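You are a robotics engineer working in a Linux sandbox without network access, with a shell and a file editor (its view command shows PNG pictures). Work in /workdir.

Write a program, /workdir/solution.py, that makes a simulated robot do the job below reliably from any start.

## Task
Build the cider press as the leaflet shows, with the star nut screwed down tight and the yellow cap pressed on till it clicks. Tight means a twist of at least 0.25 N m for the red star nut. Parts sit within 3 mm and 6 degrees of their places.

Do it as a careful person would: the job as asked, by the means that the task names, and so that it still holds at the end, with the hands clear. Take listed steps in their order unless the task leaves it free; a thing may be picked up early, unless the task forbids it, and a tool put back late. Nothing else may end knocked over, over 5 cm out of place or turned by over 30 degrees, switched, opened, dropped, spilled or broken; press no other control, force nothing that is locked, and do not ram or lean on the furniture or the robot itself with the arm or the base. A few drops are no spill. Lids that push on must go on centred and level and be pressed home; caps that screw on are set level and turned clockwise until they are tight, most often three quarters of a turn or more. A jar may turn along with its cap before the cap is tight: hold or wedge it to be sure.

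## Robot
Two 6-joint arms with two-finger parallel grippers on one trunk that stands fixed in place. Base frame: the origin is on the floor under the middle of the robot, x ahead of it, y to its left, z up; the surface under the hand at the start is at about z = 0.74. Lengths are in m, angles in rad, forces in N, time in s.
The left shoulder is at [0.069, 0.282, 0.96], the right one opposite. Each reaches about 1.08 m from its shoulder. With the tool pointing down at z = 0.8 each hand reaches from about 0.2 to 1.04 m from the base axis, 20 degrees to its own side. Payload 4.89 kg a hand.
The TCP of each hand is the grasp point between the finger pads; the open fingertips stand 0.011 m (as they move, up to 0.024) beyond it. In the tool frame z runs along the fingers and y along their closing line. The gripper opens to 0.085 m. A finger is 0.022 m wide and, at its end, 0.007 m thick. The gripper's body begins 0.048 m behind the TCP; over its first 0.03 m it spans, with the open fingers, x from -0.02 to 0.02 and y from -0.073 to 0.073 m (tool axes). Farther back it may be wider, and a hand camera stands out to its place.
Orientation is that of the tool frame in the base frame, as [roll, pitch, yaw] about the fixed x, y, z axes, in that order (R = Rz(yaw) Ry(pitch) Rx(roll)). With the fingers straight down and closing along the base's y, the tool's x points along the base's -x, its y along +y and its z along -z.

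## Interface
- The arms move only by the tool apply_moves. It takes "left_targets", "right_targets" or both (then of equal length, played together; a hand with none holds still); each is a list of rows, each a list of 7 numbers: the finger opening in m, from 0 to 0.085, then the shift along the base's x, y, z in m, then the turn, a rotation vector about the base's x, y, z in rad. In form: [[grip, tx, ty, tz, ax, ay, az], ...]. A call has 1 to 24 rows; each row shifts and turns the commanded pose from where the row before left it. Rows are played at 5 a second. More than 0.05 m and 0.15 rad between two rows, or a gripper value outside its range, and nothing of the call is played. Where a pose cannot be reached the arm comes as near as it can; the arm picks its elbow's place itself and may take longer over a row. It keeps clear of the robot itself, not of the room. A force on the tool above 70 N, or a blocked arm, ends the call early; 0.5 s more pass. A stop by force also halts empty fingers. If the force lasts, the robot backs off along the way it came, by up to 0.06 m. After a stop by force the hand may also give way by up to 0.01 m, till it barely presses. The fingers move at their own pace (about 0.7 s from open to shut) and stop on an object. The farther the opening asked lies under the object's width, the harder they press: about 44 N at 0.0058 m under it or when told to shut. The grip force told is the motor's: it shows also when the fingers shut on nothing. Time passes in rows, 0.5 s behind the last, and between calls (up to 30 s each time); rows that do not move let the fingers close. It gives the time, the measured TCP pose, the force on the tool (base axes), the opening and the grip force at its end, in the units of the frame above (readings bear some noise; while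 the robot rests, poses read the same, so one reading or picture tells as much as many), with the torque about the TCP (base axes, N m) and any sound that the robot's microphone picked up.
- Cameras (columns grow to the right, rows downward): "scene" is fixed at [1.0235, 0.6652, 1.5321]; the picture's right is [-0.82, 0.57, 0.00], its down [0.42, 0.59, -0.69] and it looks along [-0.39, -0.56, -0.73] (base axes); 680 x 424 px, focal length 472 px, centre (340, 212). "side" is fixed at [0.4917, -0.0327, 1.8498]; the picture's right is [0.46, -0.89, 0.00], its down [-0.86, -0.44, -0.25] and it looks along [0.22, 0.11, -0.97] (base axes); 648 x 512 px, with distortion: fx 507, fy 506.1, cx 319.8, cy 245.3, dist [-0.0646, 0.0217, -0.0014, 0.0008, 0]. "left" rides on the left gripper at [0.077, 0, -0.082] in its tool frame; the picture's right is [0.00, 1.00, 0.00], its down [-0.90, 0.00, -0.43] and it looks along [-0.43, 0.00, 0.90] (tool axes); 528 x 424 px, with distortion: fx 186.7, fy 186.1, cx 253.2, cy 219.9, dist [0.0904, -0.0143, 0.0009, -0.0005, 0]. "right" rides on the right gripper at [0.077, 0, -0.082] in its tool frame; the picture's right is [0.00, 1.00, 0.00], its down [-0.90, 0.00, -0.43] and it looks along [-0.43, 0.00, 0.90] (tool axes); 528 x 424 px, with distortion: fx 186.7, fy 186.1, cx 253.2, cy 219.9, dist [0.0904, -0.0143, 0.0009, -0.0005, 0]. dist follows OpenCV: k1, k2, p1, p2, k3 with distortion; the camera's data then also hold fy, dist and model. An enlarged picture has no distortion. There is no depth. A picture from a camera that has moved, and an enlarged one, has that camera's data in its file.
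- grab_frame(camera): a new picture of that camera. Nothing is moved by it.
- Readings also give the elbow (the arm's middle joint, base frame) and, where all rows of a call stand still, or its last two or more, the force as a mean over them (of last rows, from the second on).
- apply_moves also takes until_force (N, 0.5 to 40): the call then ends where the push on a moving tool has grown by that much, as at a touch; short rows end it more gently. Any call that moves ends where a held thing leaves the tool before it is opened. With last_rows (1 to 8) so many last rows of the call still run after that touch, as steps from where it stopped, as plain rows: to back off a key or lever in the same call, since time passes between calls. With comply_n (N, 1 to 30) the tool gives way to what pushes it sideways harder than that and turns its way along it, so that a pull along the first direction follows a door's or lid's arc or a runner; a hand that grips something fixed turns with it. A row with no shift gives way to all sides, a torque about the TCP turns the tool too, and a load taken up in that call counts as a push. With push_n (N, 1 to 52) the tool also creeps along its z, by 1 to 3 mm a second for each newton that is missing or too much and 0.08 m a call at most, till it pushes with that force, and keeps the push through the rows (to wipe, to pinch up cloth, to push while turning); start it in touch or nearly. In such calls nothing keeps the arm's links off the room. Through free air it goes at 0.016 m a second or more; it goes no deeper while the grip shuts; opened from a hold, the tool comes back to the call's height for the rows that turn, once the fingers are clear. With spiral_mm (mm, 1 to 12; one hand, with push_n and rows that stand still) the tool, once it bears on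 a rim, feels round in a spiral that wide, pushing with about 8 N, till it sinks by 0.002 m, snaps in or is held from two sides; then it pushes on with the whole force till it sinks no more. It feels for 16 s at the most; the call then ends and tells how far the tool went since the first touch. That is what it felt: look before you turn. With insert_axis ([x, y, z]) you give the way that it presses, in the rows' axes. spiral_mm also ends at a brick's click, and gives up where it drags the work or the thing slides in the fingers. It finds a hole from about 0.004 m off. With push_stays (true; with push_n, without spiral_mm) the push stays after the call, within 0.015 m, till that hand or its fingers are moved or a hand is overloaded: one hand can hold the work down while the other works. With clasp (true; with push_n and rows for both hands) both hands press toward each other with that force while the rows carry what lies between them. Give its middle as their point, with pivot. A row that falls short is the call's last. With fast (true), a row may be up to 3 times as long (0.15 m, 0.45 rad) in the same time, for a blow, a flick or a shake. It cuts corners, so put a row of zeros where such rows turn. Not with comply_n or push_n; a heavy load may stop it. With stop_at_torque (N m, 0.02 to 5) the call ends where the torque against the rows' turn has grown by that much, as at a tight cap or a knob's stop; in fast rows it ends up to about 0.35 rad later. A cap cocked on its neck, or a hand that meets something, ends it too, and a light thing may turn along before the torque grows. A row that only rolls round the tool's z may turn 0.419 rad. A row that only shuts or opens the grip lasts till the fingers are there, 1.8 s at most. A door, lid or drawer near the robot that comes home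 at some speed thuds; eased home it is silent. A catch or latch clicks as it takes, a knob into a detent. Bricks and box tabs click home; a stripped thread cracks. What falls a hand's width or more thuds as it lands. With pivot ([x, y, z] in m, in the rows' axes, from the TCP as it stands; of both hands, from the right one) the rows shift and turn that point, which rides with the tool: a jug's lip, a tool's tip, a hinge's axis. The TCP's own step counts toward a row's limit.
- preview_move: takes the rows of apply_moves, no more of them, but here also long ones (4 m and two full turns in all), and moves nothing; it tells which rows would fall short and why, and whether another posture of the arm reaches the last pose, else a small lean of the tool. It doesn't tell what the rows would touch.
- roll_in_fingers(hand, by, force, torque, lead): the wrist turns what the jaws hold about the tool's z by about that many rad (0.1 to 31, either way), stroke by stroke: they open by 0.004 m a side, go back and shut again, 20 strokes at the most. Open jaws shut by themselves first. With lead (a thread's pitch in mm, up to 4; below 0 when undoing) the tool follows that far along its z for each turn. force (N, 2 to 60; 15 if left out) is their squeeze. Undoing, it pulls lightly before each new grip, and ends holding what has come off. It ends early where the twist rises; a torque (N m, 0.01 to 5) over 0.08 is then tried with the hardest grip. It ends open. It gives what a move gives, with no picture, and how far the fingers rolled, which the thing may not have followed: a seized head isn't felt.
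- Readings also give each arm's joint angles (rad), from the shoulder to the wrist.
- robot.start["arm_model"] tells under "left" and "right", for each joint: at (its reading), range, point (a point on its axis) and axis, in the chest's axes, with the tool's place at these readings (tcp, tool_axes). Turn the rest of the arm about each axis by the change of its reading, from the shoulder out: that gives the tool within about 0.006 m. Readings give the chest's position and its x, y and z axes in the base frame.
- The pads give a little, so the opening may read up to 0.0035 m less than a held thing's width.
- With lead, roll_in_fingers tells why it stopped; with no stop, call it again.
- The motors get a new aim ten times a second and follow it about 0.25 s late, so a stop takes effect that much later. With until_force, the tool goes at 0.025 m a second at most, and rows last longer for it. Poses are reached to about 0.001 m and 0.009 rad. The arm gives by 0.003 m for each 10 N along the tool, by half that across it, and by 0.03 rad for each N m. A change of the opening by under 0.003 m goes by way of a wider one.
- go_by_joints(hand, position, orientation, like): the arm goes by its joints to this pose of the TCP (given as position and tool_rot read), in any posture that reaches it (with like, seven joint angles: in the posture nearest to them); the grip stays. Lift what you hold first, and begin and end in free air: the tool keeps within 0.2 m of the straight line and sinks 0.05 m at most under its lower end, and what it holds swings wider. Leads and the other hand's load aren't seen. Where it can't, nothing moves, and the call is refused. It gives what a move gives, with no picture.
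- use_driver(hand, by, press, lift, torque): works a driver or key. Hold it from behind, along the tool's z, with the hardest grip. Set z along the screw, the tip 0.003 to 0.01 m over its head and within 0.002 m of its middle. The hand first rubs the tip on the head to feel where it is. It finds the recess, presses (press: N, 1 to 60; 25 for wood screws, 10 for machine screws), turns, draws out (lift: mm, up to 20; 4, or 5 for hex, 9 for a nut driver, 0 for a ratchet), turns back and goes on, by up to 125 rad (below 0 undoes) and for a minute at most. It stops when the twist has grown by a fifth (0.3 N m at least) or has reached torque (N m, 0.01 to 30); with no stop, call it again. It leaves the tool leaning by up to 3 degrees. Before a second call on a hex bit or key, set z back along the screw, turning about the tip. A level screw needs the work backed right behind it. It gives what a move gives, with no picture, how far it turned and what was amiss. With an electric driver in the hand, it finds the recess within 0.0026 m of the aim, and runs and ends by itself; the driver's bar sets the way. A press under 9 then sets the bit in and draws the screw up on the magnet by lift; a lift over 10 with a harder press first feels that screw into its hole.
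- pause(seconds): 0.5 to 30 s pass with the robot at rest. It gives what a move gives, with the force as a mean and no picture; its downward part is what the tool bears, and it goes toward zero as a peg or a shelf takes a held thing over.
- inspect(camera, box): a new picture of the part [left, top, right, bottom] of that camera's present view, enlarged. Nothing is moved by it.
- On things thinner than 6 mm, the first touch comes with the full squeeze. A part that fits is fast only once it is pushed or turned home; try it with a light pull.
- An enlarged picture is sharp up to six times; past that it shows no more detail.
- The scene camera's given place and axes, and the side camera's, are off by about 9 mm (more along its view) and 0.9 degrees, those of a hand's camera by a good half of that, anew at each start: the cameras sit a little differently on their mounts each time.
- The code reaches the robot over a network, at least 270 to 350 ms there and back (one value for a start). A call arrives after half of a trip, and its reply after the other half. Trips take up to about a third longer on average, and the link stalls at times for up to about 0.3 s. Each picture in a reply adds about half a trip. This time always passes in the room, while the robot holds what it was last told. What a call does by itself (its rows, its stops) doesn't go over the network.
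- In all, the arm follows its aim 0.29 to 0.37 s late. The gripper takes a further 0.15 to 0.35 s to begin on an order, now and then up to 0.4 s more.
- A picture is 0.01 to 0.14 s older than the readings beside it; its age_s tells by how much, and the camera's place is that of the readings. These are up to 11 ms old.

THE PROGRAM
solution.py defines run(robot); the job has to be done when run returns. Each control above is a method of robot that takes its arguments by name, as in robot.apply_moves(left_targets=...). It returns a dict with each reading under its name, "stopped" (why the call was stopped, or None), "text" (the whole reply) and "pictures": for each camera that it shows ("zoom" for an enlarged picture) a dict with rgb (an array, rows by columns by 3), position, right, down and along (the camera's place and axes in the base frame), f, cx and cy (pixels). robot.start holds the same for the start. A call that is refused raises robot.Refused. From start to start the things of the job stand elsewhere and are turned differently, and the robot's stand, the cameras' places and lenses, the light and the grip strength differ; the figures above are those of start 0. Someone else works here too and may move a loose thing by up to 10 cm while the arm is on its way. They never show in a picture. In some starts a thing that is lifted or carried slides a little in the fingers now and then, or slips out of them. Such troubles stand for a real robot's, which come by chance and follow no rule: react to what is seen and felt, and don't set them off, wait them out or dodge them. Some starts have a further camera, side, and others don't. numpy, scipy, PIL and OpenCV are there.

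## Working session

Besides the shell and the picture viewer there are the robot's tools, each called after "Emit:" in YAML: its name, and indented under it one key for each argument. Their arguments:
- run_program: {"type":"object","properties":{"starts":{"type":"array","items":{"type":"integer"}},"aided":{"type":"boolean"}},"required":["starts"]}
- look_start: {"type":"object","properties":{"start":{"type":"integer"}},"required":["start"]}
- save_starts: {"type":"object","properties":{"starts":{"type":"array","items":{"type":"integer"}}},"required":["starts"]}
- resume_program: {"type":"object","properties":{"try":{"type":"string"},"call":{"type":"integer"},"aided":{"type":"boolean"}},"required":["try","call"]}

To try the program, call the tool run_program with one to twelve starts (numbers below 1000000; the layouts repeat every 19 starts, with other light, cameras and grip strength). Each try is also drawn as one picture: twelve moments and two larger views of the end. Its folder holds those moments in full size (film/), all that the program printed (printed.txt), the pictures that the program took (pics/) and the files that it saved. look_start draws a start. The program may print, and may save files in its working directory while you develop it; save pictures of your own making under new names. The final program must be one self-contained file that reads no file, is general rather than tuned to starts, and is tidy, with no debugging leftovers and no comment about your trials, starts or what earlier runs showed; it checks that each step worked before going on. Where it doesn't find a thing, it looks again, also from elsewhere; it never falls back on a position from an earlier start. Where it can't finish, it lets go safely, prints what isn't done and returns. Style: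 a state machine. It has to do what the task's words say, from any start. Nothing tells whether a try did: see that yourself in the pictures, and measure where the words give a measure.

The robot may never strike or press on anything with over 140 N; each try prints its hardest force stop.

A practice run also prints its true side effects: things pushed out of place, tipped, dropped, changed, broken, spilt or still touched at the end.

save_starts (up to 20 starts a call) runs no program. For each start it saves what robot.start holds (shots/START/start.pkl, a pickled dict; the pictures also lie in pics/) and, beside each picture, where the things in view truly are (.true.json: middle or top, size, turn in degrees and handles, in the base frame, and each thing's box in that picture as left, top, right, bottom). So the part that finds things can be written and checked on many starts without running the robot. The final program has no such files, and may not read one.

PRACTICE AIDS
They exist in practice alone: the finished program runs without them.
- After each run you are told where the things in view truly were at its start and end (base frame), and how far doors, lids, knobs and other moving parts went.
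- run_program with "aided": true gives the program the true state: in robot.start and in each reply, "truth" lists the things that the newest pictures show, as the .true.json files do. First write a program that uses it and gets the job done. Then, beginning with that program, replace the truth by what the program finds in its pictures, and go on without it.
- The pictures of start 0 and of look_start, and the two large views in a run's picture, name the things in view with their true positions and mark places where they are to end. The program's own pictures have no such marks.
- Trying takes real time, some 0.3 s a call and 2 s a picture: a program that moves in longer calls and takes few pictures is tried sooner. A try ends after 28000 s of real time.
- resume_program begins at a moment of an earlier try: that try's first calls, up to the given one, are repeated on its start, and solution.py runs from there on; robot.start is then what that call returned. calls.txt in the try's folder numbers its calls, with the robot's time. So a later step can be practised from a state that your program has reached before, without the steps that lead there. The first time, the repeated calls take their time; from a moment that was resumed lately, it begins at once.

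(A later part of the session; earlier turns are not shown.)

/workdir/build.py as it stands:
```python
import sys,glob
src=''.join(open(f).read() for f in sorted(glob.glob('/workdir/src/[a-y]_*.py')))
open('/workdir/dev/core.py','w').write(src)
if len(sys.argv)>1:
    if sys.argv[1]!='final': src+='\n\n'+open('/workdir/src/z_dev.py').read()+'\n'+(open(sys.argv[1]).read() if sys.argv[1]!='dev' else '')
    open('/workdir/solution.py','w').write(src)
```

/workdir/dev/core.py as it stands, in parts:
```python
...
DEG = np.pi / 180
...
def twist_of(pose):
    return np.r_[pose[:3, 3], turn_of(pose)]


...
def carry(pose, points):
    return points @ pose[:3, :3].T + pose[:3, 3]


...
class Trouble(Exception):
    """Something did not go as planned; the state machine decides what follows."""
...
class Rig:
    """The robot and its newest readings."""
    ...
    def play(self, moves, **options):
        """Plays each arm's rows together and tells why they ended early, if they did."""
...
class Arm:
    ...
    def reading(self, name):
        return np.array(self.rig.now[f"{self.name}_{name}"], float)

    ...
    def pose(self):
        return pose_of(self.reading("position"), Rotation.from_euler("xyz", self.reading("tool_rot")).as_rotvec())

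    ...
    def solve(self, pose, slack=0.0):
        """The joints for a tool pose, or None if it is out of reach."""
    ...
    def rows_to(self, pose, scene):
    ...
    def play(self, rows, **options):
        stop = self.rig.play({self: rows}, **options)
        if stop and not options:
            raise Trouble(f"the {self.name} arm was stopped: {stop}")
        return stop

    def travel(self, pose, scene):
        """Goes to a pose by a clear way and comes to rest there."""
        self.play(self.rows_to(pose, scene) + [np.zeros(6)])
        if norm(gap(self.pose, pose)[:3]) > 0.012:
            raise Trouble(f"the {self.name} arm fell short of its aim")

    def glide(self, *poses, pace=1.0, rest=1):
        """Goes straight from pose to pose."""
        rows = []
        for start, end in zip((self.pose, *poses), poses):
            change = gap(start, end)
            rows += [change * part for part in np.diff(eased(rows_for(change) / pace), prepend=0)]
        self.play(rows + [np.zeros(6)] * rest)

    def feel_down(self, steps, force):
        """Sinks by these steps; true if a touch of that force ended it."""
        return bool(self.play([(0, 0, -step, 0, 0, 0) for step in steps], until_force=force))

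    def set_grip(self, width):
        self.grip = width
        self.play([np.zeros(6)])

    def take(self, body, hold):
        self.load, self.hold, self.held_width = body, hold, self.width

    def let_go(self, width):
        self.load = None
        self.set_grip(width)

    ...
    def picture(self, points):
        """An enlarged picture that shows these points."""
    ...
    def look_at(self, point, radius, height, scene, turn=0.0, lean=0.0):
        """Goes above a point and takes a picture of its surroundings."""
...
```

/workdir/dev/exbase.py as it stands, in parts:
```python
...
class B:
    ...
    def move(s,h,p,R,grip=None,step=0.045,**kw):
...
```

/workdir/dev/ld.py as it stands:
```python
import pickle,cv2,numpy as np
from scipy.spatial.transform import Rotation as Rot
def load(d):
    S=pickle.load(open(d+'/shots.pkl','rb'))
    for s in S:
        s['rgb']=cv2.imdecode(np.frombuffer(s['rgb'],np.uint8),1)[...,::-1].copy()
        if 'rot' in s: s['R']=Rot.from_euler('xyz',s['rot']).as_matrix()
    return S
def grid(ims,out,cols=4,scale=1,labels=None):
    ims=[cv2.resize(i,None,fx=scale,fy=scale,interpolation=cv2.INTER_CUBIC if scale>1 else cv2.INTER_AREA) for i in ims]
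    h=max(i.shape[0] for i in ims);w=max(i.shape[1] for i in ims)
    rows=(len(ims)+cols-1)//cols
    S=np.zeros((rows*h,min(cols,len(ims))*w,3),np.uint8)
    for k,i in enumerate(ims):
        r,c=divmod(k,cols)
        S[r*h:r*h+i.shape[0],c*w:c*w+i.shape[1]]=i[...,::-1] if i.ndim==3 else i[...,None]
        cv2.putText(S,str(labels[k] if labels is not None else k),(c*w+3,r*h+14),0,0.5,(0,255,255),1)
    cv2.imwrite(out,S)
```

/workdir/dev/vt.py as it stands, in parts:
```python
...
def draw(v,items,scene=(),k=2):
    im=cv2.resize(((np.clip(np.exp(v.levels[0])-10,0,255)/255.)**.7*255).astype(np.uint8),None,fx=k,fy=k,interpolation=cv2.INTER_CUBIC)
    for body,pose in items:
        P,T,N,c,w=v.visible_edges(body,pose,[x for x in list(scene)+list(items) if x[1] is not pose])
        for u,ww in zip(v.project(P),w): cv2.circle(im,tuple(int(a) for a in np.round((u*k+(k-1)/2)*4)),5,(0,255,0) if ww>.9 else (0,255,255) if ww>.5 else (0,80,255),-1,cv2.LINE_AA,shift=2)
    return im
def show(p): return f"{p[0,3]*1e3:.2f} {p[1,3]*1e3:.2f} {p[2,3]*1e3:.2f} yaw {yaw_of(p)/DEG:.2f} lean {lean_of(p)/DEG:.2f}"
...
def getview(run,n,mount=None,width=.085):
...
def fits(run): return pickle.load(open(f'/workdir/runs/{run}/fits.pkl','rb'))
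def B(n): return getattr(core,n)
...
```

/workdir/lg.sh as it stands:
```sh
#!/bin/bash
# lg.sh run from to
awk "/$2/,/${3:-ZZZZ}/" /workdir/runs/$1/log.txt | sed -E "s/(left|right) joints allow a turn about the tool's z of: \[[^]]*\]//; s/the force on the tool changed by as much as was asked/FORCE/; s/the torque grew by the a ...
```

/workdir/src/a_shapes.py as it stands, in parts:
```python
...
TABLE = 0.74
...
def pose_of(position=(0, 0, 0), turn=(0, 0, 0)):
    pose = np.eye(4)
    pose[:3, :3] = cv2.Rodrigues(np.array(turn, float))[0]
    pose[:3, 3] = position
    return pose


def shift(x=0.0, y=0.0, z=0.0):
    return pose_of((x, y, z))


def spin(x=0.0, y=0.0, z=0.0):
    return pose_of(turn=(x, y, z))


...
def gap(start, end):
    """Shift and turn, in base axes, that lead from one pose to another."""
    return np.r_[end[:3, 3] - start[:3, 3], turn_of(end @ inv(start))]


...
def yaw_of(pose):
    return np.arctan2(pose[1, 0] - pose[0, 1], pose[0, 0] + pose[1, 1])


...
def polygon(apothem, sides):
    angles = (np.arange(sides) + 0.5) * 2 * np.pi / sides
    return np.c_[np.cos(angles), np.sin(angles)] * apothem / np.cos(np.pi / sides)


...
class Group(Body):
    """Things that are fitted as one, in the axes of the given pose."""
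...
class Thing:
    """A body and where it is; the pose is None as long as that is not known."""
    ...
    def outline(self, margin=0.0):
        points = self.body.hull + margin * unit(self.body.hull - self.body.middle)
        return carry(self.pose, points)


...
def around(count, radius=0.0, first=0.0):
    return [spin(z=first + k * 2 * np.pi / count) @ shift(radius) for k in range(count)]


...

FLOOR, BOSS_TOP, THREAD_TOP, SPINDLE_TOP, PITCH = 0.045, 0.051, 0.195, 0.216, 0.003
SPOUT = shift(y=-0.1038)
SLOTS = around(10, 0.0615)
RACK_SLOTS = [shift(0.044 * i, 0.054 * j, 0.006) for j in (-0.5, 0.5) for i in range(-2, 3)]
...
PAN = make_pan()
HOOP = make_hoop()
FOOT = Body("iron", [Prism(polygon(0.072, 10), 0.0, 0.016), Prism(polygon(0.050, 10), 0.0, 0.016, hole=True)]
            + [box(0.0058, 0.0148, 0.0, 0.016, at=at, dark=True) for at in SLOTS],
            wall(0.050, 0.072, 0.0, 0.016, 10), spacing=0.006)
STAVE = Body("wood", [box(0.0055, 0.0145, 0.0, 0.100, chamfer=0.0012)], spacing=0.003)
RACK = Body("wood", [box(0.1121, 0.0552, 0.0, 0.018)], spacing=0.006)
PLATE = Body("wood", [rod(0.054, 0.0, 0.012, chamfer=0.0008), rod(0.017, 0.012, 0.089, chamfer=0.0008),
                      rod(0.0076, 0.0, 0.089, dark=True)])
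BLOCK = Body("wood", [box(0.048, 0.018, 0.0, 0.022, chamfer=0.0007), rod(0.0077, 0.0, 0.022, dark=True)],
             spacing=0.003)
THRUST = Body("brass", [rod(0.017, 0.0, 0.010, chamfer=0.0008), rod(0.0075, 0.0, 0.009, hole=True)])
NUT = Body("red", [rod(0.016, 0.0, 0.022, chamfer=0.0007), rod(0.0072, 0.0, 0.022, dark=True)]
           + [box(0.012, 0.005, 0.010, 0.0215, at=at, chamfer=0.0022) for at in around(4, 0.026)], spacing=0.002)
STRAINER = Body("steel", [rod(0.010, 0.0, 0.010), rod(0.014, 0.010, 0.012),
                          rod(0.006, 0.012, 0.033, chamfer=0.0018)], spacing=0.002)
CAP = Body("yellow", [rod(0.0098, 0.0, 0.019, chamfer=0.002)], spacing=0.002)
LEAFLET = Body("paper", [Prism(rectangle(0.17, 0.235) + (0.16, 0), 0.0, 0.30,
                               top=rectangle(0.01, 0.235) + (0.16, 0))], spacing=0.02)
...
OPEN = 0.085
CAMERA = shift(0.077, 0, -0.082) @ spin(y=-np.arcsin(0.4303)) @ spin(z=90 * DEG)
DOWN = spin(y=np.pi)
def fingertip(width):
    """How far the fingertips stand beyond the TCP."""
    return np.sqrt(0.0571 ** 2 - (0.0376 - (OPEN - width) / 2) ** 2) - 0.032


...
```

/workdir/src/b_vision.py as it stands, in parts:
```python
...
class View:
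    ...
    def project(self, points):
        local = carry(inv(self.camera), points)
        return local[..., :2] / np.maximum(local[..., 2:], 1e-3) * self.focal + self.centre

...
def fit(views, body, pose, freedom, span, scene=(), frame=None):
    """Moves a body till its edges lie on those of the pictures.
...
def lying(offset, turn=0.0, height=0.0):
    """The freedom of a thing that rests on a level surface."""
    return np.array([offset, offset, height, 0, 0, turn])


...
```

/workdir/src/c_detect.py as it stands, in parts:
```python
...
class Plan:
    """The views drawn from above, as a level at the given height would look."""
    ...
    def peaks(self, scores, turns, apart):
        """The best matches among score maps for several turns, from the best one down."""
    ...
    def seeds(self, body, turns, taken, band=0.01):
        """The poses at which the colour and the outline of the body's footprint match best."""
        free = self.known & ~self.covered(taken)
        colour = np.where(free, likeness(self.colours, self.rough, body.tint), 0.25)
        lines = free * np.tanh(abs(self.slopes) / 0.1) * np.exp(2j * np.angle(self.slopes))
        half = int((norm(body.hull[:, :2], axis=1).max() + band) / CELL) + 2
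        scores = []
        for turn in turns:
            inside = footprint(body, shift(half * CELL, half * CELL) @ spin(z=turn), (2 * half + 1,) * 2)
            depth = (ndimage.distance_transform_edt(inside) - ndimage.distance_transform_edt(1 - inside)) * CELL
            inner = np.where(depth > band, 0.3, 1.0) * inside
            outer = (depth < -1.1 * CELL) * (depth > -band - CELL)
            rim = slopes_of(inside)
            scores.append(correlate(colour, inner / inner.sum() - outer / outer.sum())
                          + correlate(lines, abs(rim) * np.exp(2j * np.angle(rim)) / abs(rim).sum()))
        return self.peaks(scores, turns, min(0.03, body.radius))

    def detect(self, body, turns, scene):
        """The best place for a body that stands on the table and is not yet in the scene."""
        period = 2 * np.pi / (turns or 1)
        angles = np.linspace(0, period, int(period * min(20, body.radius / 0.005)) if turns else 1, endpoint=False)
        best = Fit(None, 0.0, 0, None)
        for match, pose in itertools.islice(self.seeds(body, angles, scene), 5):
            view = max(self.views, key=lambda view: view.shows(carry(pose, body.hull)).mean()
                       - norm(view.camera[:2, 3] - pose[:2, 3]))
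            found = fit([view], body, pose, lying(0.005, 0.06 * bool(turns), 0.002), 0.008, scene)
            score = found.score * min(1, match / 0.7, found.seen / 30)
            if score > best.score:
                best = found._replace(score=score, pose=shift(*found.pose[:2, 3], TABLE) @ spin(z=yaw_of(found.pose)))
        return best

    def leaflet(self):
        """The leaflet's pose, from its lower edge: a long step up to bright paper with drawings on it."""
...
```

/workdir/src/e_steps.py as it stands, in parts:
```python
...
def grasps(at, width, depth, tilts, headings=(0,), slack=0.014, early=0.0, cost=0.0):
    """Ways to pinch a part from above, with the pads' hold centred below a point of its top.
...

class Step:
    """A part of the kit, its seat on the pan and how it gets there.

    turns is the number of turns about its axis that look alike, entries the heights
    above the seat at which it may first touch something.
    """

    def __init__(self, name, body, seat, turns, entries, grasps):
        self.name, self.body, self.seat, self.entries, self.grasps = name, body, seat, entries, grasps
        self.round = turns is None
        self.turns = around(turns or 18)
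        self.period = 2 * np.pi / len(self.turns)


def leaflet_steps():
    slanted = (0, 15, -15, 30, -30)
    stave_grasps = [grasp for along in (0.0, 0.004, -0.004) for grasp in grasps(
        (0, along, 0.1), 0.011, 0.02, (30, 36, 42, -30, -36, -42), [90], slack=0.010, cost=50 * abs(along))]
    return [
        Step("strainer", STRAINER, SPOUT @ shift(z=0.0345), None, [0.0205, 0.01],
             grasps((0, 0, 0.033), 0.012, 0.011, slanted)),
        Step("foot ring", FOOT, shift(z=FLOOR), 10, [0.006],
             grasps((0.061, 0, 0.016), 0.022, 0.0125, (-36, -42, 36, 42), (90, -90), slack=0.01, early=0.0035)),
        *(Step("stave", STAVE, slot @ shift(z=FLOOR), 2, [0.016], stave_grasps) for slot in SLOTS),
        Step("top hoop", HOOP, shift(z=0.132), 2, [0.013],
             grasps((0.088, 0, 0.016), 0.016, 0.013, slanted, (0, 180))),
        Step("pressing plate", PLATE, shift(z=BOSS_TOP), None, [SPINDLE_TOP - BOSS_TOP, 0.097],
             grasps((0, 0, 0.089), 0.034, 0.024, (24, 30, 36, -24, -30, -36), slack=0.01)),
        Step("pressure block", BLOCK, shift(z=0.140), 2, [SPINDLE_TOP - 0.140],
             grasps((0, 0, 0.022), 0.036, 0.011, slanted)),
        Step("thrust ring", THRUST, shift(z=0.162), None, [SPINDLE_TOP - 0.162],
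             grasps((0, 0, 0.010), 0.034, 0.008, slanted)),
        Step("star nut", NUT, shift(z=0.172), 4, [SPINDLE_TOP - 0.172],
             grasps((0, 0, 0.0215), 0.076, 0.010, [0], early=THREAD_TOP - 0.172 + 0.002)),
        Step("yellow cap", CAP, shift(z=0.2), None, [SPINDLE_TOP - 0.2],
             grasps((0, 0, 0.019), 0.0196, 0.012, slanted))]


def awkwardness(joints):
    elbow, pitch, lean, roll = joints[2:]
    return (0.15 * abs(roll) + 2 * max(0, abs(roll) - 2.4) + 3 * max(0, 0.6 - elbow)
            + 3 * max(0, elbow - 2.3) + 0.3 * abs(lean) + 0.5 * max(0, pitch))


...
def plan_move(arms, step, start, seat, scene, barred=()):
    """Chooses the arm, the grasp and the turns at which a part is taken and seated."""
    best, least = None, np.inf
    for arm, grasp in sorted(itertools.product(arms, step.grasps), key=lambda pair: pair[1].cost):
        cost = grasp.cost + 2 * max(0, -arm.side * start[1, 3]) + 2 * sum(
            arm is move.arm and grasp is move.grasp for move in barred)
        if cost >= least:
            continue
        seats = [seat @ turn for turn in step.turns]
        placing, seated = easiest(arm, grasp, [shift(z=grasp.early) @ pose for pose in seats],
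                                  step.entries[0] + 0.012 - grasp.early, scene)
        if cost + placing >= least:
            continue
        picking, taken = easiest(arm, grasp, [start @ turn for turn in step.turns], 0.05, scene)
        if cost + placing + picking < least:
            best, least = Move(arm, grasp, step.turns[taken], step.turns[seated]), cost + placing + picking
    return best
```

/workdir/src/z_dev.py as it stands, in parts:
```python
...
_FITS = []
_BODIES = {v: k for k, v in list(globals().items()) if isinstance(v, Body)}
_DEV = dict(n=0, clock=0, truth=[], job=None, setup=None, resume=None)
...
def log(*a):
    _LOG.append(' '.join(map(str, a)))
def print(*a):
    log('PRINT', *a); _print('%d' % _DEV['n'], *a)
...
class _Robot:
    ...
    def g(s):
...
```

```bash
cd /workdir; python3 - <<'E'
s=open('src/c_detect.py').read()
s=s.replace('''            found = fit([view], body, pose, lying(0.005, 0.06 * bool(turns), 0.002), 0.008, scene)
''','''            span = 0.02 if body.tint == "iron" else 0.008
            found = fit([view], body, pose, lying(span / 2, 0.06 * bool(turns), 0.002), span, scene)
''')
open('src/c_detect.py','w').write(s)
E
python3 build.py; cd dev; python3 t10.py | grep -E "HOOP|FOOT" | cut -c1-110; cat > t11.py <<'E'
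from vt import *
K=np.r_[[1e3]*3,[1/DEG]*3]
ims=[]
for run in ('006_start0','006_start4','006_start5','006_start1'):
    F=[f for f in fits(run) if f['frame'] is not None]; seen=set()
    for f in F[::2]:
        name=f['items'][0][0]
        if name in seen: continue
        seen.add(name)
        v=getview(run,*f['views'][0]); sc=[(B(b),p) for b,p in f['scene']]
        a=fit([v],B(name),f['start'],f['freedom'],f['span'],sc,f['frame']); b=fit([v],B(name),f['start'],(0.004, 0.0004, 0.004, 0.008, 0.08, 0.008),.012,sc,f['frame'])
        d=lambda g:twist_of(inv(f['frame'])@g.pose@inv(f['start'])@f['frame'])*K
        print(run[4:],name,'firm %.2f n%d'%(a.score,a.seen),d(a),'slid %.2f n%d'%(b.score,b.seen),d(b))
        if name in('CAP','STRAINER') :
            u=(v.project(carry(a.pose,B(name).middle))*3).astype(int); ims.append(draw(v,[(B(name),a.pose)],sc,3)[max(0,u[1]-250):u[1]+250,max(0,u[0]-220):u[0]+220])
grid(ims,'/workdir/s1.png',3,1)
E
python3 t11.py
```

```text
   FOOT 0.89 1.14:s0.23(769 -117 y28) 0.98:s0.89(517 294 y31) 0.64:s0.19 0.46:s0.21 0.41:s0.25
   HOOP 0.76 1.03:s0.76(776 -109 y171) 0.56:s0.28 0.45:s0.33 0.43:s0.38 0.40:s0.38
   FOOT 0.94 1.14:s0.26(703 -97 y25) 1.12:s0.94(585 310 y22) 0.69:s0.19 0.59:s0.32 0.51:s0.24
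   HOOP 0.57 1.07:s0.37(694 -98 y171) 0.67:s0.59(586 310 y156) 0.55:s0.23 0.48:s0.78(705 -86 y170) 0.43:s0.37
   FOOT 0.93 1.34:s0.21(563 -231 y31) 1.22:s0.93(441 211 y27) 0.68:s0.20 0.43:s0.14 0.41:s0.26
   HOOP 0.72 1.20:s0.72(574 -229 y170) 0.59:s0.49 0.55:s0.31 0.47:s0.29 0.41:s0.26
   FOOT 0.88 1.11:s0.17(713 -255 y-1) 1.10:s0.88(547 246 y13) 0.75:s0.20 0.46:s0.27 0.43:s0.18
   HOOP 0.72 0.98:s0.72(712 -258 y68) 0.60:s0.31 0.56:s0.36 0.45:s0.47 0.43:s0.37
   FOOT 0.91 1.17:s0.91(430 529 y32) 1.00:s0.18 0.66:s0.20 0.48:s0.17 0.41:s0.26
   HOOP 0.62 0.89:s0.62(544 -84 y3) 0.59:s0.23 0.56:s0.40 0.45:s0.31 0.40:s0.42
   FOOT 0.94 1.19:s0.94(614 328 y27) 1.03:s0.18 0.57:s0.17 0.55:s0.31 0.46:s0.30
   HOOP 0.71 0.91:s0.71(740 -265 y111) 0.65:s0.58(615 327 y113) 0.47:s0.56(616 329 y137) 0.46:s0.59(615 327 y3
start0 STRAINER firm 0.74 n65 [ 0.39  0.4  -0.2  -0.14  0.17  0.  ] slid 0.88 n62 [ 3.43  0.38 -4.75 -0.3  -2.53 -0.01]
start0 FOOT firm 0.86 n213 [ 0.22  0.39  0.42 -0.19 -0.03  0.16] slid 0.87 n213 [ 0.17  0.44  0.54 -0.23 -0.04  0.15]
start0 STAVE firm 0.80 n70 [ 0.72  0.46  0.13  0.44  0.3  -0.16] slid 0.81 n70 [ 0.45  0.48  0.79  0.5   0.72 -0.12]
start4 STRAINER firm 0.60 n66 [-0.05 -0.25 -0.1   0.06 -0.23  0.01] slid 0.69 n66 [ 2.88 -0.29 -1.26  0.09 -6.31  0.01]
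start4 STAVE firm 0.81 n71 [ 0.44  0.09 -0.07 -0.52  0.34  0.32] slid 0.85 n71 [ 1.86  0.01 -1.96 -0.54  0.55  0.33]
start5 PLATE firm 0.70 n241 [-0.36  0.01 -0.73 -0.01  0.77 -0.02] slid 0.71 n241 [-0.25  0.   -0.9  -0.02  0.77 -0.04]
start5 BLOCK firm 0.52 n123 [ 1.66  0.27  1.43 -0.08  0.34 -0.09] slid 0.90 n125 [ 1.24  0.35  4.53 -0.24 -0.29  0.03]
start5 THRUST firm 0.80 n66 [ 0.24 -0.04 -0.09 -0.03 -0.03 -0.01] slid 0.83 n66 [ 0.45 -0.04  0.31 -0.06 -2.26 -0.02]
start5 NUT firm 0.64 n241 [ 0.13 -0.05 -0.08 -0.01  0.2  -0.32] slid 0.63 n241 [ 0.19 -0.05 -0.16  0.04  0.89 -0.39]
start5 CAP firm 0.17 n23 [ 0.3  -0.21  0.1   0.02  0.02  0.  ] slid 0.40 n22 [-2.27  0.03 -0.07 -0.01 -1.39 -0.  ]
start1 PLATE firm 0.73 n237 [ 1.01 -0.3  -0.35 -0.2   0.38  0.09] slid 0.77 n237 [ 1.53 -0.29 -1.05 -0.19 -0.17  0.09]
start1 BLOCK firm 0.81 n124 [ 1.52  0.42 -0.77  0.26 -0.6   0.16] slid 0.85 n124 [ 1.93  0.52 -1.43  0.4  -0.41  0.28]
start1 THRUST firm 0.76 n63 [ 0.51 -0.24 -0.63 -0.01 -0.65 -0.  ] slid 0.84 n63 [ 1.35 -0.27 -1.74  0.03 -1.24 -0.  ]
start1 NUT firm 0.66 n241 [ 0.63 -0.23 -0.14 -0.11  0.19  0.25] slid 0.70 n239 [ 1.61 -0.25 -1.9  -0.06  2.24  0.23]
```

View /workdir/s1.png

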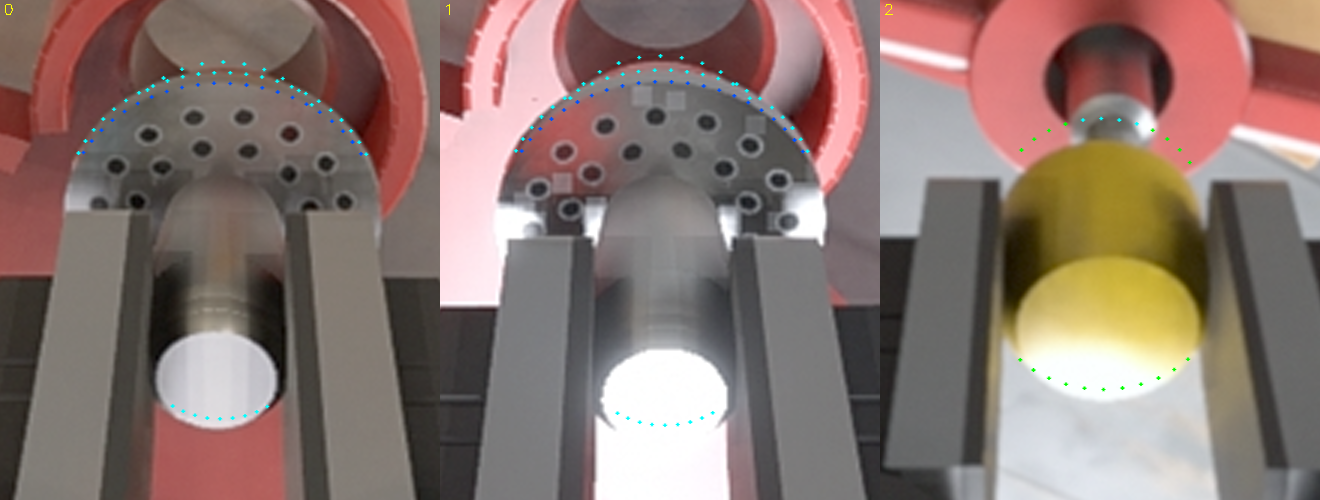

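```bash
cd /workdir; python3 - <<'E'
s=open('src/c_detect.py').read()
s=s.replace("score = found.score * min(1, match / 0.7, found.seen / 30)","score = found.score * min(1, 0.4 + match * 0.75, found.seen / 30)")
s=s.replace("return self.peaks(scores, turns, min(0.03, body.radius))","return self.peaks(scores, turns, 0.015)")
open('src/c_detect.py','w').write(s)
s=open('src/a_shapes.py').read()
s=s.replace("FLOOR, BOSS_TOP, THREAD_TOP, SPINDLE_TOP, PITCH = 0.045, 0.051, 0.195, 0.216, 0.003","FLOOR, BOSS_TOP, SPINDLE_TOP = 0.045, 0.051, 0.216")
open('src/a_shapes.py','w').write(s)
s=open('src/e_steps.py').read()
i,j=s.index('class Step:'),s.index('def awkwardness')
s=s[:i]+'''class Step:
    """A part, its seat and how it gets there.

    turns is the number of turns about its axis that look alike, entries the heights
    above the seat at which it may first touch something, and gate the shift from the
    seat to where it is brought first, clear of everything.
    """

    def __init__(self, name, body, seat, turns, entries, grasps, gate=None):
        self.name, self.body, self.seat, self.entries, self.grasps = name, body, seat, entries, grasps
        self.gate = shift(z=entries[0] + 0.01) if gate is None else gate
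        self.round = turns is None
        self.turns = around(turns or 18)


def leaflet_steps():
    slanted = (0, 15, -15, 30, -30)
    stave_grasps = [grasp for along in (0.0, 0.004, -0.004) for grasp in grasps(
        (0, along, 0.1), 0.011, 0.02, (30, 36, 42, -30, -36, -42), [90], slack=0.010, cost=50 * abs(along))]

    def threaded(name, body, height, turns, grasps, *entries):
        return Step(name, body, shift(z=height), turns, [SPINDLE_TOP - height, *entries], grasps)

    return [
        Step("strainer", STRAINER, SPOUT @ shift(z=0.0345), None, [0.0205, 0.01],
             grasps((0, 0, 0.033), 0.012, 0.011, slanted)),
        Step("foot ring", FOOT, shift(z=FLOOR), 10, [0.006],
             grasps((0.061, 0, 0.016), 0.022, 0.0125, (-36, -42, 36, 42), (90, -90), slack=0.01, early=0.0035),
             shift(z=0.183)),
        *(Step("stave", STAVE, slot @ shift(z=FLOOR), 2, [0.016], stave_grasps, shift(0.02, 0, 0.112))
          for slot in SLOTS),
        Step("top hoop", HOOP, shift(z=0.132), 2, [0.013],
             grasps((0.088, 0, 0.016), 0.016, 0.013, slanted, (0, 180)), shift(z=0.096)),
        threaded("pressing plate", PLATE, 0.061, None,
                 grasps((0, 0, 0.089), 0.034, 0.024, (24, 30, 36, -24, -30, -36), slack=0.01, early=0.002), 0.087),
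        threaded("pressure block", BLOCK, 0.150, 2, grasps((0, 0, 0.022), 0.036, 0.015, slanted)),
        threaded("thrust ring", THRUST, 0.172, None, grasps((0, 0, 0.010), 0.034, 0.008, slanted)),
        threaded("star nut", NUT, 0.182, 4, grasps((0, 0, 0.0215), 0.076, 0.014, [0], early=0.01)),
        threaded("yellow cap", CAP, 0.206, None, grasps((0, 0, 0.019), 0.0196, 0.014, slanted, early=0.001))]


'''+s[j:]
s=s.replace("step.entries[0] + 0.012 - grasp.early, scene)","step.gate[2, 3] - grasp.early, scene)")
open('src/e_steps.py','w').write(s)
E
cat > src/f_job.py <<'E'


# ---------------------------------------------------------------- the job

RECOGNISED = 0.5
TIGHT = 0.42


class Job:
    """The state machine. Each state is a method that returns the next state."""

    def __init__(self, robot):
        self.rig = Rig(robot)
        self.steps = leaflet_steps()
        self.pan, self.rack, self.leaflet = Thing(PAN), Thing(RACK), Thing(LEAFLET)
        self.parts = {step.body: Thing(step.body) for step in self.steps if step.body is not STAVE}
        self.turns = {step.body: None if step.round else len(step.turns) for step in self.steps} | {RACK: 2, PAN: 1}
        self.racked, self.built = [], []
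        self.step = self.part = self.move = None
        self.tries = 0

    def run(self):
        state = self.survey
        while state:
            try:
                state = state()
            except Trouble as trouble:
                print(f"{self.step.name if self.step else 'survey'}: {trouble}")
                state = self.recover

    # What is where

    def scene(self, *without):
        things = [self.pan, self.rack, self.leaflet, *self.built, *self.racked, *self.parts.values()]
        return [thing for thing in dict.fromkeys(things) if thing.pose is not None and thing not in without]

    def track(self, views, things, freedom, span, extra=(), least=0.45):
        """Fits things as one to the views and moves them there if they are recognised."""
        origin = things[0].pose
        found = fit(views, Group(origin, things), origin, freedom, span, [*self.scene(*things), *extra])
        if found.score < least or found.seen < 20:
            return False
        for thing in things:
            thing.pose = found.pose @ inv(origin) @ thing.pose
        return True

    def park(self, *arms):
        moves = {arm: arm.rows_to(arm.rest, self.scene()) for arm in arms if norm(gap(arm.pose, arm.rest)[:3]) > 0.05}
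        if moves:
            self.rig.play(moves)

    def sweep(self, turn=0.0):
        """Pictures of the whole table, taken by both hands from above."""
        views = []
        for x, y, z, lean in ((0.52, 0.17, 1.14, 0.12), (0.71, 0.19, 1.16, -0.2), (0.73, 0.47, 1.16, -0.2), (0.52, 0.47, 1.14, 0.12)):
            self.rig.play({arm: arm.rows_to(shift(x, y * arm.side, z) @ spin(y=lean) @ spin(z=turn * arm.side) @ DOWN,
                                            self.scene()) + [np.zeros(6)] for arm in self.rig.arms})
            for arm in self.rig.arms:
                views.append(arm.picture(carry(arm.pose @ CAMERA, np.array([(-0.6, -0.8, 1), (0.6, 0.14, 1)]))))
        return views

    # States

    def survey(self):
        self.rig.play({arm: [np.r_[0, 0, 0.04, 0, 0, 0]] * 2 for arm in self.rig.arms})
        self.views = self.sweep()
        found = Plan(self.views, 0.05).detect(PAN, 1, [])
        if found.score < 0.4:
            raise Trouble("the pan is not in sight")
        self.pan.pose = found.pose
        return self.calibrate

    def calibrate(self):
        for arm in self.rig.arms:
            views = [arm.look_at(self.pan.pose[:3, 3] + (0, 0, FLOOR), 0.14, height - FLOOR, self.scene(), turn, lean)
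                     for turn, height, lean in ((0.0, 0.33, 0.0), (1.7, 0.27, 0.1), (0.0, 0.26, 0.35), (-1.7, 0.27, 0.1))]
            self.pan.pose, score = calibrate(views, self.pan.pose, [])
            self.park(arm)
            print("calibration", np.round(score, 2))
        return self.take_stock

    def take_stock(self):
        score, pose = Plan(self.views, 0.0).leaflet()
        if score > RECOGNISED:
            self.leaflet.pose = pose
        plan = Plan(self.views, 0.015)
        for thing in (self.rack, *(self.parts[body] for body in (FOOT, HOOP, PLATE, BLOCK, NUT, THRUST, CAP, STRAINER))):
            found = plan.detect(thing.body, self.turns[thing.body], self.scene())
            if found.score > RECOGNISED:
                thing.pose = found.pose
                if thing is self.rack:
                    self.racked = [Thing(STAVE, thing.pose @ slot) for slot in RACK_SLOTS]
        left = self.rig.arms[0].base[:2]
        self.steps[2:12] = sorted(self.steps[2:12], key=lambda step: -norm((self.pan.pose @ step.seat)[:2, 3] - left))
        return self.next_step

    def next_step(self):
        if not self.steps:
            return self.finish
        self.step, self.tries = self.steps.pop(0), 0
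        if self.step.body is STAVE:
            self.part = min(self.racked, key=lambda thing: norm(thing.pose[:2, 3] - self.rig.arms[0].base[:2]))
        else:
            self.part = self.parts[self.step.body]
        return self.pick if self.part.pose is not None else self.find

    def seat(self):
        """Where the present part belongs."""
        if self.step.body is STAVE and self.parts[FOOT] in self.built:
            return self.parts[FOOT].pose @ shift(z=-FLOOR) @ self.step.seat
        return self.pan.pose @ self.step.seat

    def find(self):
        arm = self.move.arm if self.move else self.rig.arms[0]
        thing = self.rack if self.part in self.racked else self.part
        place = np.r_[(arm.pose if thing.pose is None else thing.pose)[:2, 3], TABLE]
        lost = [thing, *self.racked] if thing is self.rack else [thing]
        views = [arm.look_at(place, 0.2, 0.3, self.scene(), turn, lean) for turn, lean in ((0, 0), (1.7, 0.2), (-1.7, 0.2))]
        found = Plan(views[:1], 0.015).detect(thing.body, self.turns[thing.body], self.scene(*lost))
        if found.score < RECOGNISED:
            self.tries = 99
            thing.pose = None
            raise Trouble("not found")
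        if thing is self.rack:
            change = min((found.pose @ turn @ inv(thing.pose) for turn in around(2)), key=lambda pose: abs(yaw_of(pose)))
            for thing in lost:
                thing.pose = change @ thing.pose
        else:
            thing.pose = found.pose
        return self.pick

    def pick(self):
        step, part = self.step, self.part
        self.move = move = plan_move(self.rig.arms, step, part.pose, self.seat(), self.scene(part))
        if move is None:
            raise Trouble("no grasp is in reach")
        arm, grasp = move.arm, move.turn @ move.grasp.tool
        self.park(*(other for other in self.rig.arms if other is not arm))
        arm.grip = move.grasp.opening
        arm.travel(shift(z=0.045) @ part.pose @ grasp, self.scene())
        things = [self.rack, *self.racked] if part in self.racked else [part]
        view = arm.picture(part.outline(0.03 if part in self.racked else 0.012))
        if not self.track([view], things, lying(0.003, 0 if step.round else 0.04, 0.0007), 0.006, least=0.4):
            raise Trouble("it is not where it was")
        if part in self.racked:
            self.track([view], [part], (0.0005, 0.0005, 0, 0.01, 0.01, 0.005), 0.002)
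        arm.glide(shift(z=0.027) @ part.pose @ grasp, rest=0)
        if arm.feel_down([0.027], 8):
            raise Trouble("the fingers met something on their way down")
        arm.set_grip(0.0)
        if abs(arm.width - move.grasp.width + 0.0005) > 0.0025:
            raise Trouble("the fingers did not close on it")
        error = twist_of(inv(arm.pose) @ part.pose @ grasp) * (1, 0, 1, 0, 1, 0)
        arm.take(step.body, pose_of(error[:3], error[3:]) @ inv(move.grasp.tool))
        part.pose = None
        if part in self.racked:
            self.racked.remove(part)
        arm.glide(shift(z=0.03) @ arm.pose, pace=0.3, rest=0)
        return self.place

    def aim(self, offset):
        """The tool's pose that holds the part at this offset from its seat."""
        return self.seat() @ offset @ self.move.seat @ inv(self.move.arm.hold)

    def height(self):
        arm = self.move.arm
        return (arm.pose @ arm.hold)[2, 3] - self.seat()[2, 3]

    def review(self):
        """Looks how the part sits in the fingers and where the press stands."""
        arm, body = self.move.arm, self.step.body
        held = Thing(body, arm.pose @ arm.hold)
        around_seat = carry(self.pan.pose, np.c_[polygon(0.08, 12), np.full(12, 0.06 if body is not CAP else 0.1)])
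        view = arm.picture(np.r_[held.outline(0.008), around_seat])
        held.pose = view.tool @ arm.hold
        pads = view.tool @ shift(z=fingertip(arm.width) - 0.008)
        firm, slid = (fit([view], body, held.pose, freedom, span, self.scene(), pads) for freedom, span in (
            ((0.0006, 0.0004, 0.0004, 0.006, 0.008, 0.006), 0.002), ((0.004, 0.0004, 0.004, 0.008, 0.08, 0.008), 0.012)))
        found = slid if slid.score > max(0.55, firm.score + (0.08 if firm.seen > 68 else 0.25)) else firm
        if found.score > 0.45:
            held.pose, arm.hold = found.pose, inv(view.tool) @ found.pose
        if not self.track([view], [self.pan, *self.built], (0.001, 0.001, 0.0006, 0.002, 0.002, 0.01), 0.004, [held], 0.35):
            raise Trouble("the press is not where it was")
        if body is STAVE and self.parts[FOOT] in self.built:
            self.track([view], [self.parts[FOOT]], lying(0.0005, 0.01), 0.001, [held])

    def place(self):
        step, arm = self.step, self.move.arm
        arm.travel(self.aim(step.gate), self.scene())
        if step.gate[2, 3] > step.entries[0] + 0.012:
            self.review()
            arm.glide(self.aim(shift(z=step.entries[0] + 0.01)), pace=0.6)
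        for offset in ((0, 0), (0, 0), (1.5, 0), (-1.5, 0), (0, 1.5), (0, -1.5)):
            self.review()
            arm.glide(self.aim(shift(*np.divide(offset, 1000), step.entries[0] + 0.003)), rest=0)
            if step.body is CAP:
                return self.press
            if self.lower():
                return self.screw if step.body is NUT else self.release
            arm.glide(self.aim(shift(z=step.entries[0] + 0.004)), pace=0.5)
        raise Trouble("it does not go onto its seat")

    def lower(self):
        """Lowers the part along its way, slowly where it may touch; true if it got to the end."""
        step, arm, early = self.step, self.move.arm, self.move.grasp.early
        for _ in range(4):
            height, steps = self.height(), []
            while height > early - 0.006:
                nearest = min(height - entry for entry in (*step.entries, early, -1) if height > entry - 0.004)
                steps.append(0.0015 if nearest < 0.0045 else min(0.04, nearest - 0.003))
                height -= steps[-1]
            touched = arm.feel_down(steps, 6)
            if self.height() < early + 0.002:
                return True
            push = arm.reading("contact_force")[:2]
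            if self.height() > step.entries[0] - 0.002:
                return False
            arm.glide(shift(*push / 6000, 0.0005) @ arm.pose, rest=0)
        return False

    def screw(self):
        arm = self.move.arm
        for _ in range(14):
            roll = arm.solve(arm.pose, slack=0.5)[5]
            count = int(np.ceil((roll + 2.6) / 0.3))
            stop = arm.play([(0, 0, 0, 0, 0, -(roll + 2.6) / count)] * count, push_n=5, stop_at_torque=0.2)
            if stop:
                break
            arm.load = None
            arm.set_grip(OPEN)
            back = np.floor((2.75 - arm.solve(arm.pose, slack=0.5)[5]) / (np.pi / 2)) * np.pi / 2
            nut = arm.pose @ arm.hold
            arm.glide(shift(z=0.022) @ arm.pose, rest=0)
            arm.play([(0, 0, 0, 0, 0, back / 12)] * 12 + [np.zeros(6)])
            self.part.pose = nut @ spin(z=back)
            self.track([arm.picture(self.part.outline(0.01))], [self.part], lying(0.001, 0.03, 0.002), 0.004)
            arm.glide(self.part.pose @ inv(arm.hold), pace=0.5)
            arm.set_grip(0.0)
            self.part.pose = None
        return self.tighten

    def tighten(self):
        arm = self.move.arm
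        for _ in range(12):
            twist = abs(arm.reading("wrist_torque")[2])
            if twist > TIGHT:
                break
            arm.play([(0, 0, 0, 0, 0, -0.005)] * 3 + [np.zeros(6)] * 3, push_n=10)
        return self.release

    def press(self):
        arm = self.move.arm
        arm.feel_down([0.0015] * 12, 5)
        arm.play([np.zeros(6)] * 5, push_n=20, spiral_mm=3, insert_axis=[0, 0, -1])
        arm.play([np.zeros(6)] * 5, push_n=25)
        return self.release

    def release(self):
        arm = self.move.arm
        arm.let_go(self.move.grasp.opening)
        self.part.pose = self.seat() @ (self.move.seat if self.step.body is not FOOT else np.eye(4))
        if self.step.body is NUT:
            self.part.pose = self.seat() @ spin(z=yaw_of(inv(self.seat()) @ arm.pose @ arm.hold))
        arm.glide(shift(z=0.05) @ arm.pose, pace=0.5)
        return self.check

    def check(self):
        arm, part = self.move.arm, self.part
        view = arm.picture(part.outline(0.015))
        self.track([view], [part], (0.0007, 0.0007, 0.002, 0.015, 0.015, 0 if self.step.round else 0.02), 0.004)
        self.built.append(part)
        return self.next_step

    def recover(self):
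        self.tries += 1
        for arm in self.rig.arms:
            if arm.load:
                self.tries = 99
            if arm.load or arm.grip < 0.01:
                arm.let_go(min(OPEN, arm.width + 0.012))
        if self.move and self.move.arm.pose[2, 3] < 1.0:
            self.move.arm.glide(shift(z=0.06) @ self.move.arm.pose)
        return self.find if self.tries < 4 else self.next_step

    def finish(self):
        self.park(*self.rig.arms)


def run(robot):
    Job(robot).run()
E
cat > dev/x2.py <<'E'
def _setup(j):
    left,right=j.rig.arms
    for name in ('strainer','yellow cap','top hoop'):
        j.step=[s for s in j.steps if s.name==name][0]; j.part=j.parts[j.step.body]; home=j.part.pose
        j.step.grasps=[g for g in j.step.grasps if abs(g.tool[2,0])<.01]
        arms=j.rig.arms; j.rig.arms=[right]
        try:
            j.pick(); j.rig.arms=arms
            right.play([np.zeros(6)]*3)
            right.picture(Thing(j.step.body,right.pose@right.hold).outline(.01))
            c=np.array([.58,-.04,.95]); big=name=='top hoop'
            for k,(a,r) in enumerate(((0,0),(.85,0)) if not big else ((.0,0),(.5,0),(.9,0))):
                R=spin(x=a)@spin(z=r)@DOWN
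                p=pose_of(c-(R@right.hold)[:3,3])@R
                right.travel(p,j.scene())
                if k==0:
                    T=spin(x=-.75)@spin(z=-np.pi/2)@DOWN; cam=T@CAMERA
                    left.travel(pose_of(c-cam[:3,2]*(.3 if big else .2)-cam[:3,3])@T,j.scene())
                v=left.picture(Thing(j.step.body,right.pose@right.hold).outline(.006))
                _FITS.append(dict(views=[(v.n,v.lens.mount,v.width)],items=[(_BODIES[j.step.body],np.eye(4))],pose=right.pose@right.hold,start=right.pose@right.hold,score=1,state='side',frame=None,scene=[],tool=right.pose))
            j.park(left)
            right.travel(shift(z=.02)@home@j.move.turn@inv(right.hold),j.scene())
            right.feel_down([.015]+[.0015]*8,4); right.let_go(j.move.grasp.opening); j.part.pose=home
            right.glide(shift(z=.06)@right.pose)
        except Trouble as e:
            print(name,e); j.rig.arms=arms; right.let_go(.04); right.glide(shift(z=.06)@right.pose); j.park(left)
    log(sorted(j.rig.now.keys()))
    return j.finish
_DEV['setup']=_setup
E
python3 build.py dev/x2.py && python3 -c "import solution"
```

```text
(no output)
```

Emit:
run_program:
  starts: [24]
  aided: true

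```text
start 24: the program ran to its end; ended at 216 s after 74 calls; force stops 0; side effects: none; picture: runs/007_start24/film.png
truly, at the start (base frame, m): cider press pan middle [0.54, -0.03, 0.848], turned -90.0 degrees; slotted foot ring middle [0.441, 0.211, 0.748], turned -81.0 degrees; oak stave middle [0.643, 0.349, 0.796], turned -107.0 degrees; oak stave middle [0.631, 0.306, 0.796], turned -107.0 degrees; oak stave middle [0.618, 0.264, 0.796], turned -107.0 degrees; oak stave middle [0.606, 0.222, 0.796], turned -107.0 degrees; oak stave middle [0.593, 0.18, 0.796], turned -107.0 degrees; oak stave middle [0.695, 0.333, 0.796], turned -107.0 degrees; oak stave middle [0.682, 0.291, 0.796], turned -107.0 degrees; oak stave middle [0.67, 0.249, 0.796], turned -107.0 degrees; oak stave middle [0.657, 0.207, 0.796], turned -107.0 degrees; oak stave middle [0.645, 0.164, 0.796], turned -107.0 degrees; top hoop middle [0.574, -0.228, 0.748], turned -9.0 degrees; pressing plate middle [0.635, -0.434, 0.785], turned 119.0 degrees; pressure block middle [0.394, -0.252, 0.751], turned 63.0 degrees; thrust ring middle [0.404, -0.48, 0.745], turned 120.0 degrees
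truly, at the end (base frame, m): cider press pan middle [0.54, -0.03, 0.848], turned -90.0 degrees; slotted foot ring middle [0.441, 0.211, 0.748], turned -81.0 degrees; oak stave middle [0.643, 0.349, 0.796], turned -107.0 degrees; oak stave middle [0.631, 0.306, 0.796], turned -107.0 degrees; oak stave middle [0.618, 0.264, 0.796], turned -107.0 degrees; oak stave middle [0.606, 0.222, 0.796], turned -107.0 degrees; oak stave middle [0.593, 0.18, 0.796], turned -107.0 degrees; oak stave middle [0.695, 0.333, 0.796], turned -107.0 degrees; oak stave middle [0.682, 0.291, 0.796], turned -107.0 degrees; oak stave middle [0.67, 0.249, 0.796], turned -107.0 degrees; oak stave middle [0.657, 0.207, 0.796], turned -107.0 degrees; oak stave middle [0.645, 0.164, 0.796], turned -107.0 degrees; top hoop middle [0.571, -0.228, 0.748], turned -10.0 degrees; pressing plate middle [0.635, -0.434, 0.785], turned 119.0 degrees; pressure block middle [0.394, -0.252, 0.751], turned 63.0 degrees; thrust ring middle [0.404, -0.48, 0.745], turned 120.0 degrees
22 calibration 0.77
31 calibration 0.81
31 strainer no grasp is in reach
end t216 calls 74
```

```bash
cd /workdir; ./lg.sh 007_start24 '== take_stock' | cut -c1-330 | grep -v "^ #.* l n" | tail -32; cd dev; python3 -c "
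from vt import *
run='007_start24'; ims=[]
F=fits(run)
for f in F:
    if f['state']=='side':
        v=getview(run,*f['views'][0]); b=B(f['items'][0][0]); print(f['views'][0][0],show(f['pose']))
        ims.append(draw(v,[(b,f['pose'])],k=2))
        if b is CAP: u=v.project(carry(f['pose'],b.middle)); ims[-1]=cv2.resize(ims[-1][int(u[1]*2)-212:int(u[1]*2)+212,int(u[0]*2)-264:int(u[0]*2)+264],None,fx=2,fy=2)
grid(ims,'/workdir/s1.png',3,.6)
"
```

```text
 #38 t122 r n1 g34 sum(0 0 -27.0 | 0 0 0) {'until_force': 8} -> [391.8 340.7 769.3] w33.0 gf0 F[-0.2 -0.8 1.1] T[-0.01 0. 0.02] 
 #39 t123 r n1 g0 sum(0 0 0 | 0 0 0) -> [391.9 340.7 769.3] w19.5 gf35 F[ 0.1 -0.5 0.2] T[-0.01 0. 0. ] 
 #40 t125 r n4 g0 sum(0 0 30.0 | 0 0 0) -> [393.5 341.2 799. ] w19.5 gf34 F[ 0.4 -0.3 -0.1] T[ 0.03 -0.04 0.02] 
 #41 t126 r n3 g0 sum(0 0 0 | 0 0 0) -> [393.4 341.2 799. ] w19.5 gf35 F[ 0.4 -0.8 -0.8] T[ 0.02 -0.01 0.01] 
 #43 t133 r n21 g0 sum(184.9 -381.2 180.3 | 0.1 -0.1 -60.0) -> [578.2 -40.9 980.4] w19.5 gf35 F[-0.2 -0.3 -0.4] T[-0.01 -0.02 0. ] 
 #46 t143 r n13 g0 sum(0.1 -20.8 -11.1 | 48.7 0.3 -2.1) -> [580.4 -61.3 968.6] w19.5 gf35 F[-0.3 0.4 -0.4] T[ 0.03 -0.01 0. ] 
 #49 t155 r n23 g0 sum(-189.3 403.7 -179.4 | -41.5 -23.3 59.1) -> [386.7 344.1 788.2] w19.5 gf34 F[-0.2 0. 0.2] T[ 0. -0.06 0.01] 
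 #50 t158 r n9 g0 sum(0 0 -27.0 | 0 0 0) {'until_force': 4} -> [389.5 341.8 770.9] w19.5 gf34 F[-0.5 0.1 1. ] T[ 0.01 -0.01 0.01] row 6 : FORCE 
 height -205.7 off (-161.1 373.9 -205.7 | 0.2 0.1 30.4)
 #51 t159 r n1 g34 sum(0 0 0 | 0 0 0) -> [389.5 341.8 770.8] w33.8 gf0 F[-0.3 0.6 0.8] T[-0.02 -0.02 0.01] 
 #52 t161 r n4 g34 sum(0 0 60.0 | 0 0 0) -> [387.8 342.8 830.8] w33.8 gf0 F[ 0.8 0. -0.6] T[0.02 0. 0.06] 
== pick top hoop #52 t161 cpu44
 plan right tilt 0 w16 early 0
 #53 t166 r n13 g30 sum(243.6 -312.7 67.1 | -0.1 -0.1 -39.0) -> [631.9 26.8 898.5] w29.5 gf0 F[ 0.4 0. -0.4] T[ 0. 0.04 -0.01] 
 #54 t169 r n12 g30 sum(27.1 -272.7 -84.8 | -0.1 -0.1 -30.7) -> [ 658.5 -241.2 814.3] w29.5 gf0 F[-0.3 -0.4 -0.7] T[-0.01 -0.02 0. ] 
 #55 fit HOOP s0.79 n205 [573.1 -228.7 741.5 y170.3 l0.0] d(1.4 -0.8 1.5 | 0 0 -0.1) truth-fit [ 0.9 0.7 -1.5] yaw -9.0 tilt 0
 #56 t171 r n1 g30 sum(1.3 -2.4 -17.8 | 0.1 -0.2 -0.4) -> [ 659.9 -243.9 795.1] w29.5 gf0 F[ 0.4 -0.1 0. ] T[-0.01 0. 0. ] 
 #57 t173 r n1 g30 sum(0 0 -27.0 | 0 0 0) {'until_force': 8} -> [ 660.6 -244.4 769.5] w29.5 gf0 F[-0.3 -0.3 -0.1] T[0. 0.03 0.01] 
 #58 t175 r n1 g0 sum(0 0 0 | 0 0 0) -> [ 660.6 -244.4 769.5] w17.8 gf34 F[ 0.2 -0.1 0.1] T[-0.01 -0.08 0.02] 
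 #59 t177 r n4 g0 sum(0 0 30.0 | 0 0 0) -> [ 662. -245.2 798.8] w17.8 gf34 F[ 0.8 -0.4 -0.9] T[ 0.02 -0.11 -0.01] 
 #60 t178 r n3 g0 sum(0 0 0 | 0 0 0) -> [ 661.8 -245.1 798.6] w17.8 gf35 F[-0.2 0.1 -1.5] T[-0.04 -0.13 0.03] 
 #62 t184 r n17 g0 sum(7.2 205.1 179.2 | -0.1 0 9.9) -> [668.3 -40.4 976.1] w17.8 gf35 F[-0.1 0.1 -0.8] T[-0.01 -0.13 0.03] 
 #65 t192 r n6 g0 sum(0.6 -12.8 -1.9 | 28.7 -0.3 -0.2) -> [670. -54.7 976.2] w17.8 gf35 F[ 0. -0.5 -2.2] T[-0.02 -0.12 -0.02] 
 #67 t195 r n6 g0 sum(-1.0 -7.1 -8.9 | 22.9 0.4 -0.1) -> [668.5 -60.5 968.2] w17.8 gf35 F[-0.1 -0.7 -1.3] T[ 0. -0.08 0.01] 
 #70 t205 r n19 g0 sum(-9.0 -182.7 -180.1 | -51.6 4.3 -8.5) -> [ 657.3 -244.2 788.2] w17.8 gf35 F[-0.3 -0.1 -1.6] T[-0.01 -0.16 -0.02] 
 #71 t208 r n9 g0 sum(0 0 -27.0 | 0 0 0) {'until_force': 4} -> [ 658.4 -243.3 769.8] w17.8 gf35 F[0.5 0. 0. ] T[ 0.06 -0.12 -0.01] row 6 : FORCE 
 height -131.5 off (19.5 -197.6 -131.5 | 0 0 -99.4)
 #72 t209 r n1 g30 sum(0 0 0 | 0 0 0) -> [ 658.8 -243. 769.6] w30.4 gf0 F[ 0. 0.1 -0.6] T[-0.04 -0.01 -0.02] 
 #73 t211 r n4 g30 sum(0 0 60.0 | 0 0 0) -> [ 657.1 -241.2 829. ] w30.4 gf0 F[-0.2 -0.7 -0.2] T[-0.03 0. 0.01] 
['arm_model', 'chest axes', 'chest position', 'clock', "left joints allow a turn about the tool's z of", 'left_contact_force', 'left_elbow', 'left_grasp_force', 'left_joint angles', 'left_mean force', 'left_position', 'left_tool_rot', 'left_width', 'left_wrist_torque', 'pictures', "right joints allow a turn about the tool's z of
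== finish top hoop #73 t211 cpu48
 #74 t216 r n18 g30 sum(-257.1 -438.8 331.0 | 0 0.1 -18.9) -> [ 402.4 -682.6 1160.3] w30.4 gf0 F[0. 0.2 0.8] T[ 0. -0.03 0. ] 
45 579.97 -41.21 951.13 yaw 0.09 lean 0.29
47 582.05 -39.36 949.23 yaw -0.13 lean 48.56
64 579.33 -40.22 948.82 yaw -0.21 lean 0.36
66 581.18 -41.29 951.33 yaw 0.07 lean 28.68
68 579.59 -38.61 950.77 yaw 0.09 lean 51.71
```

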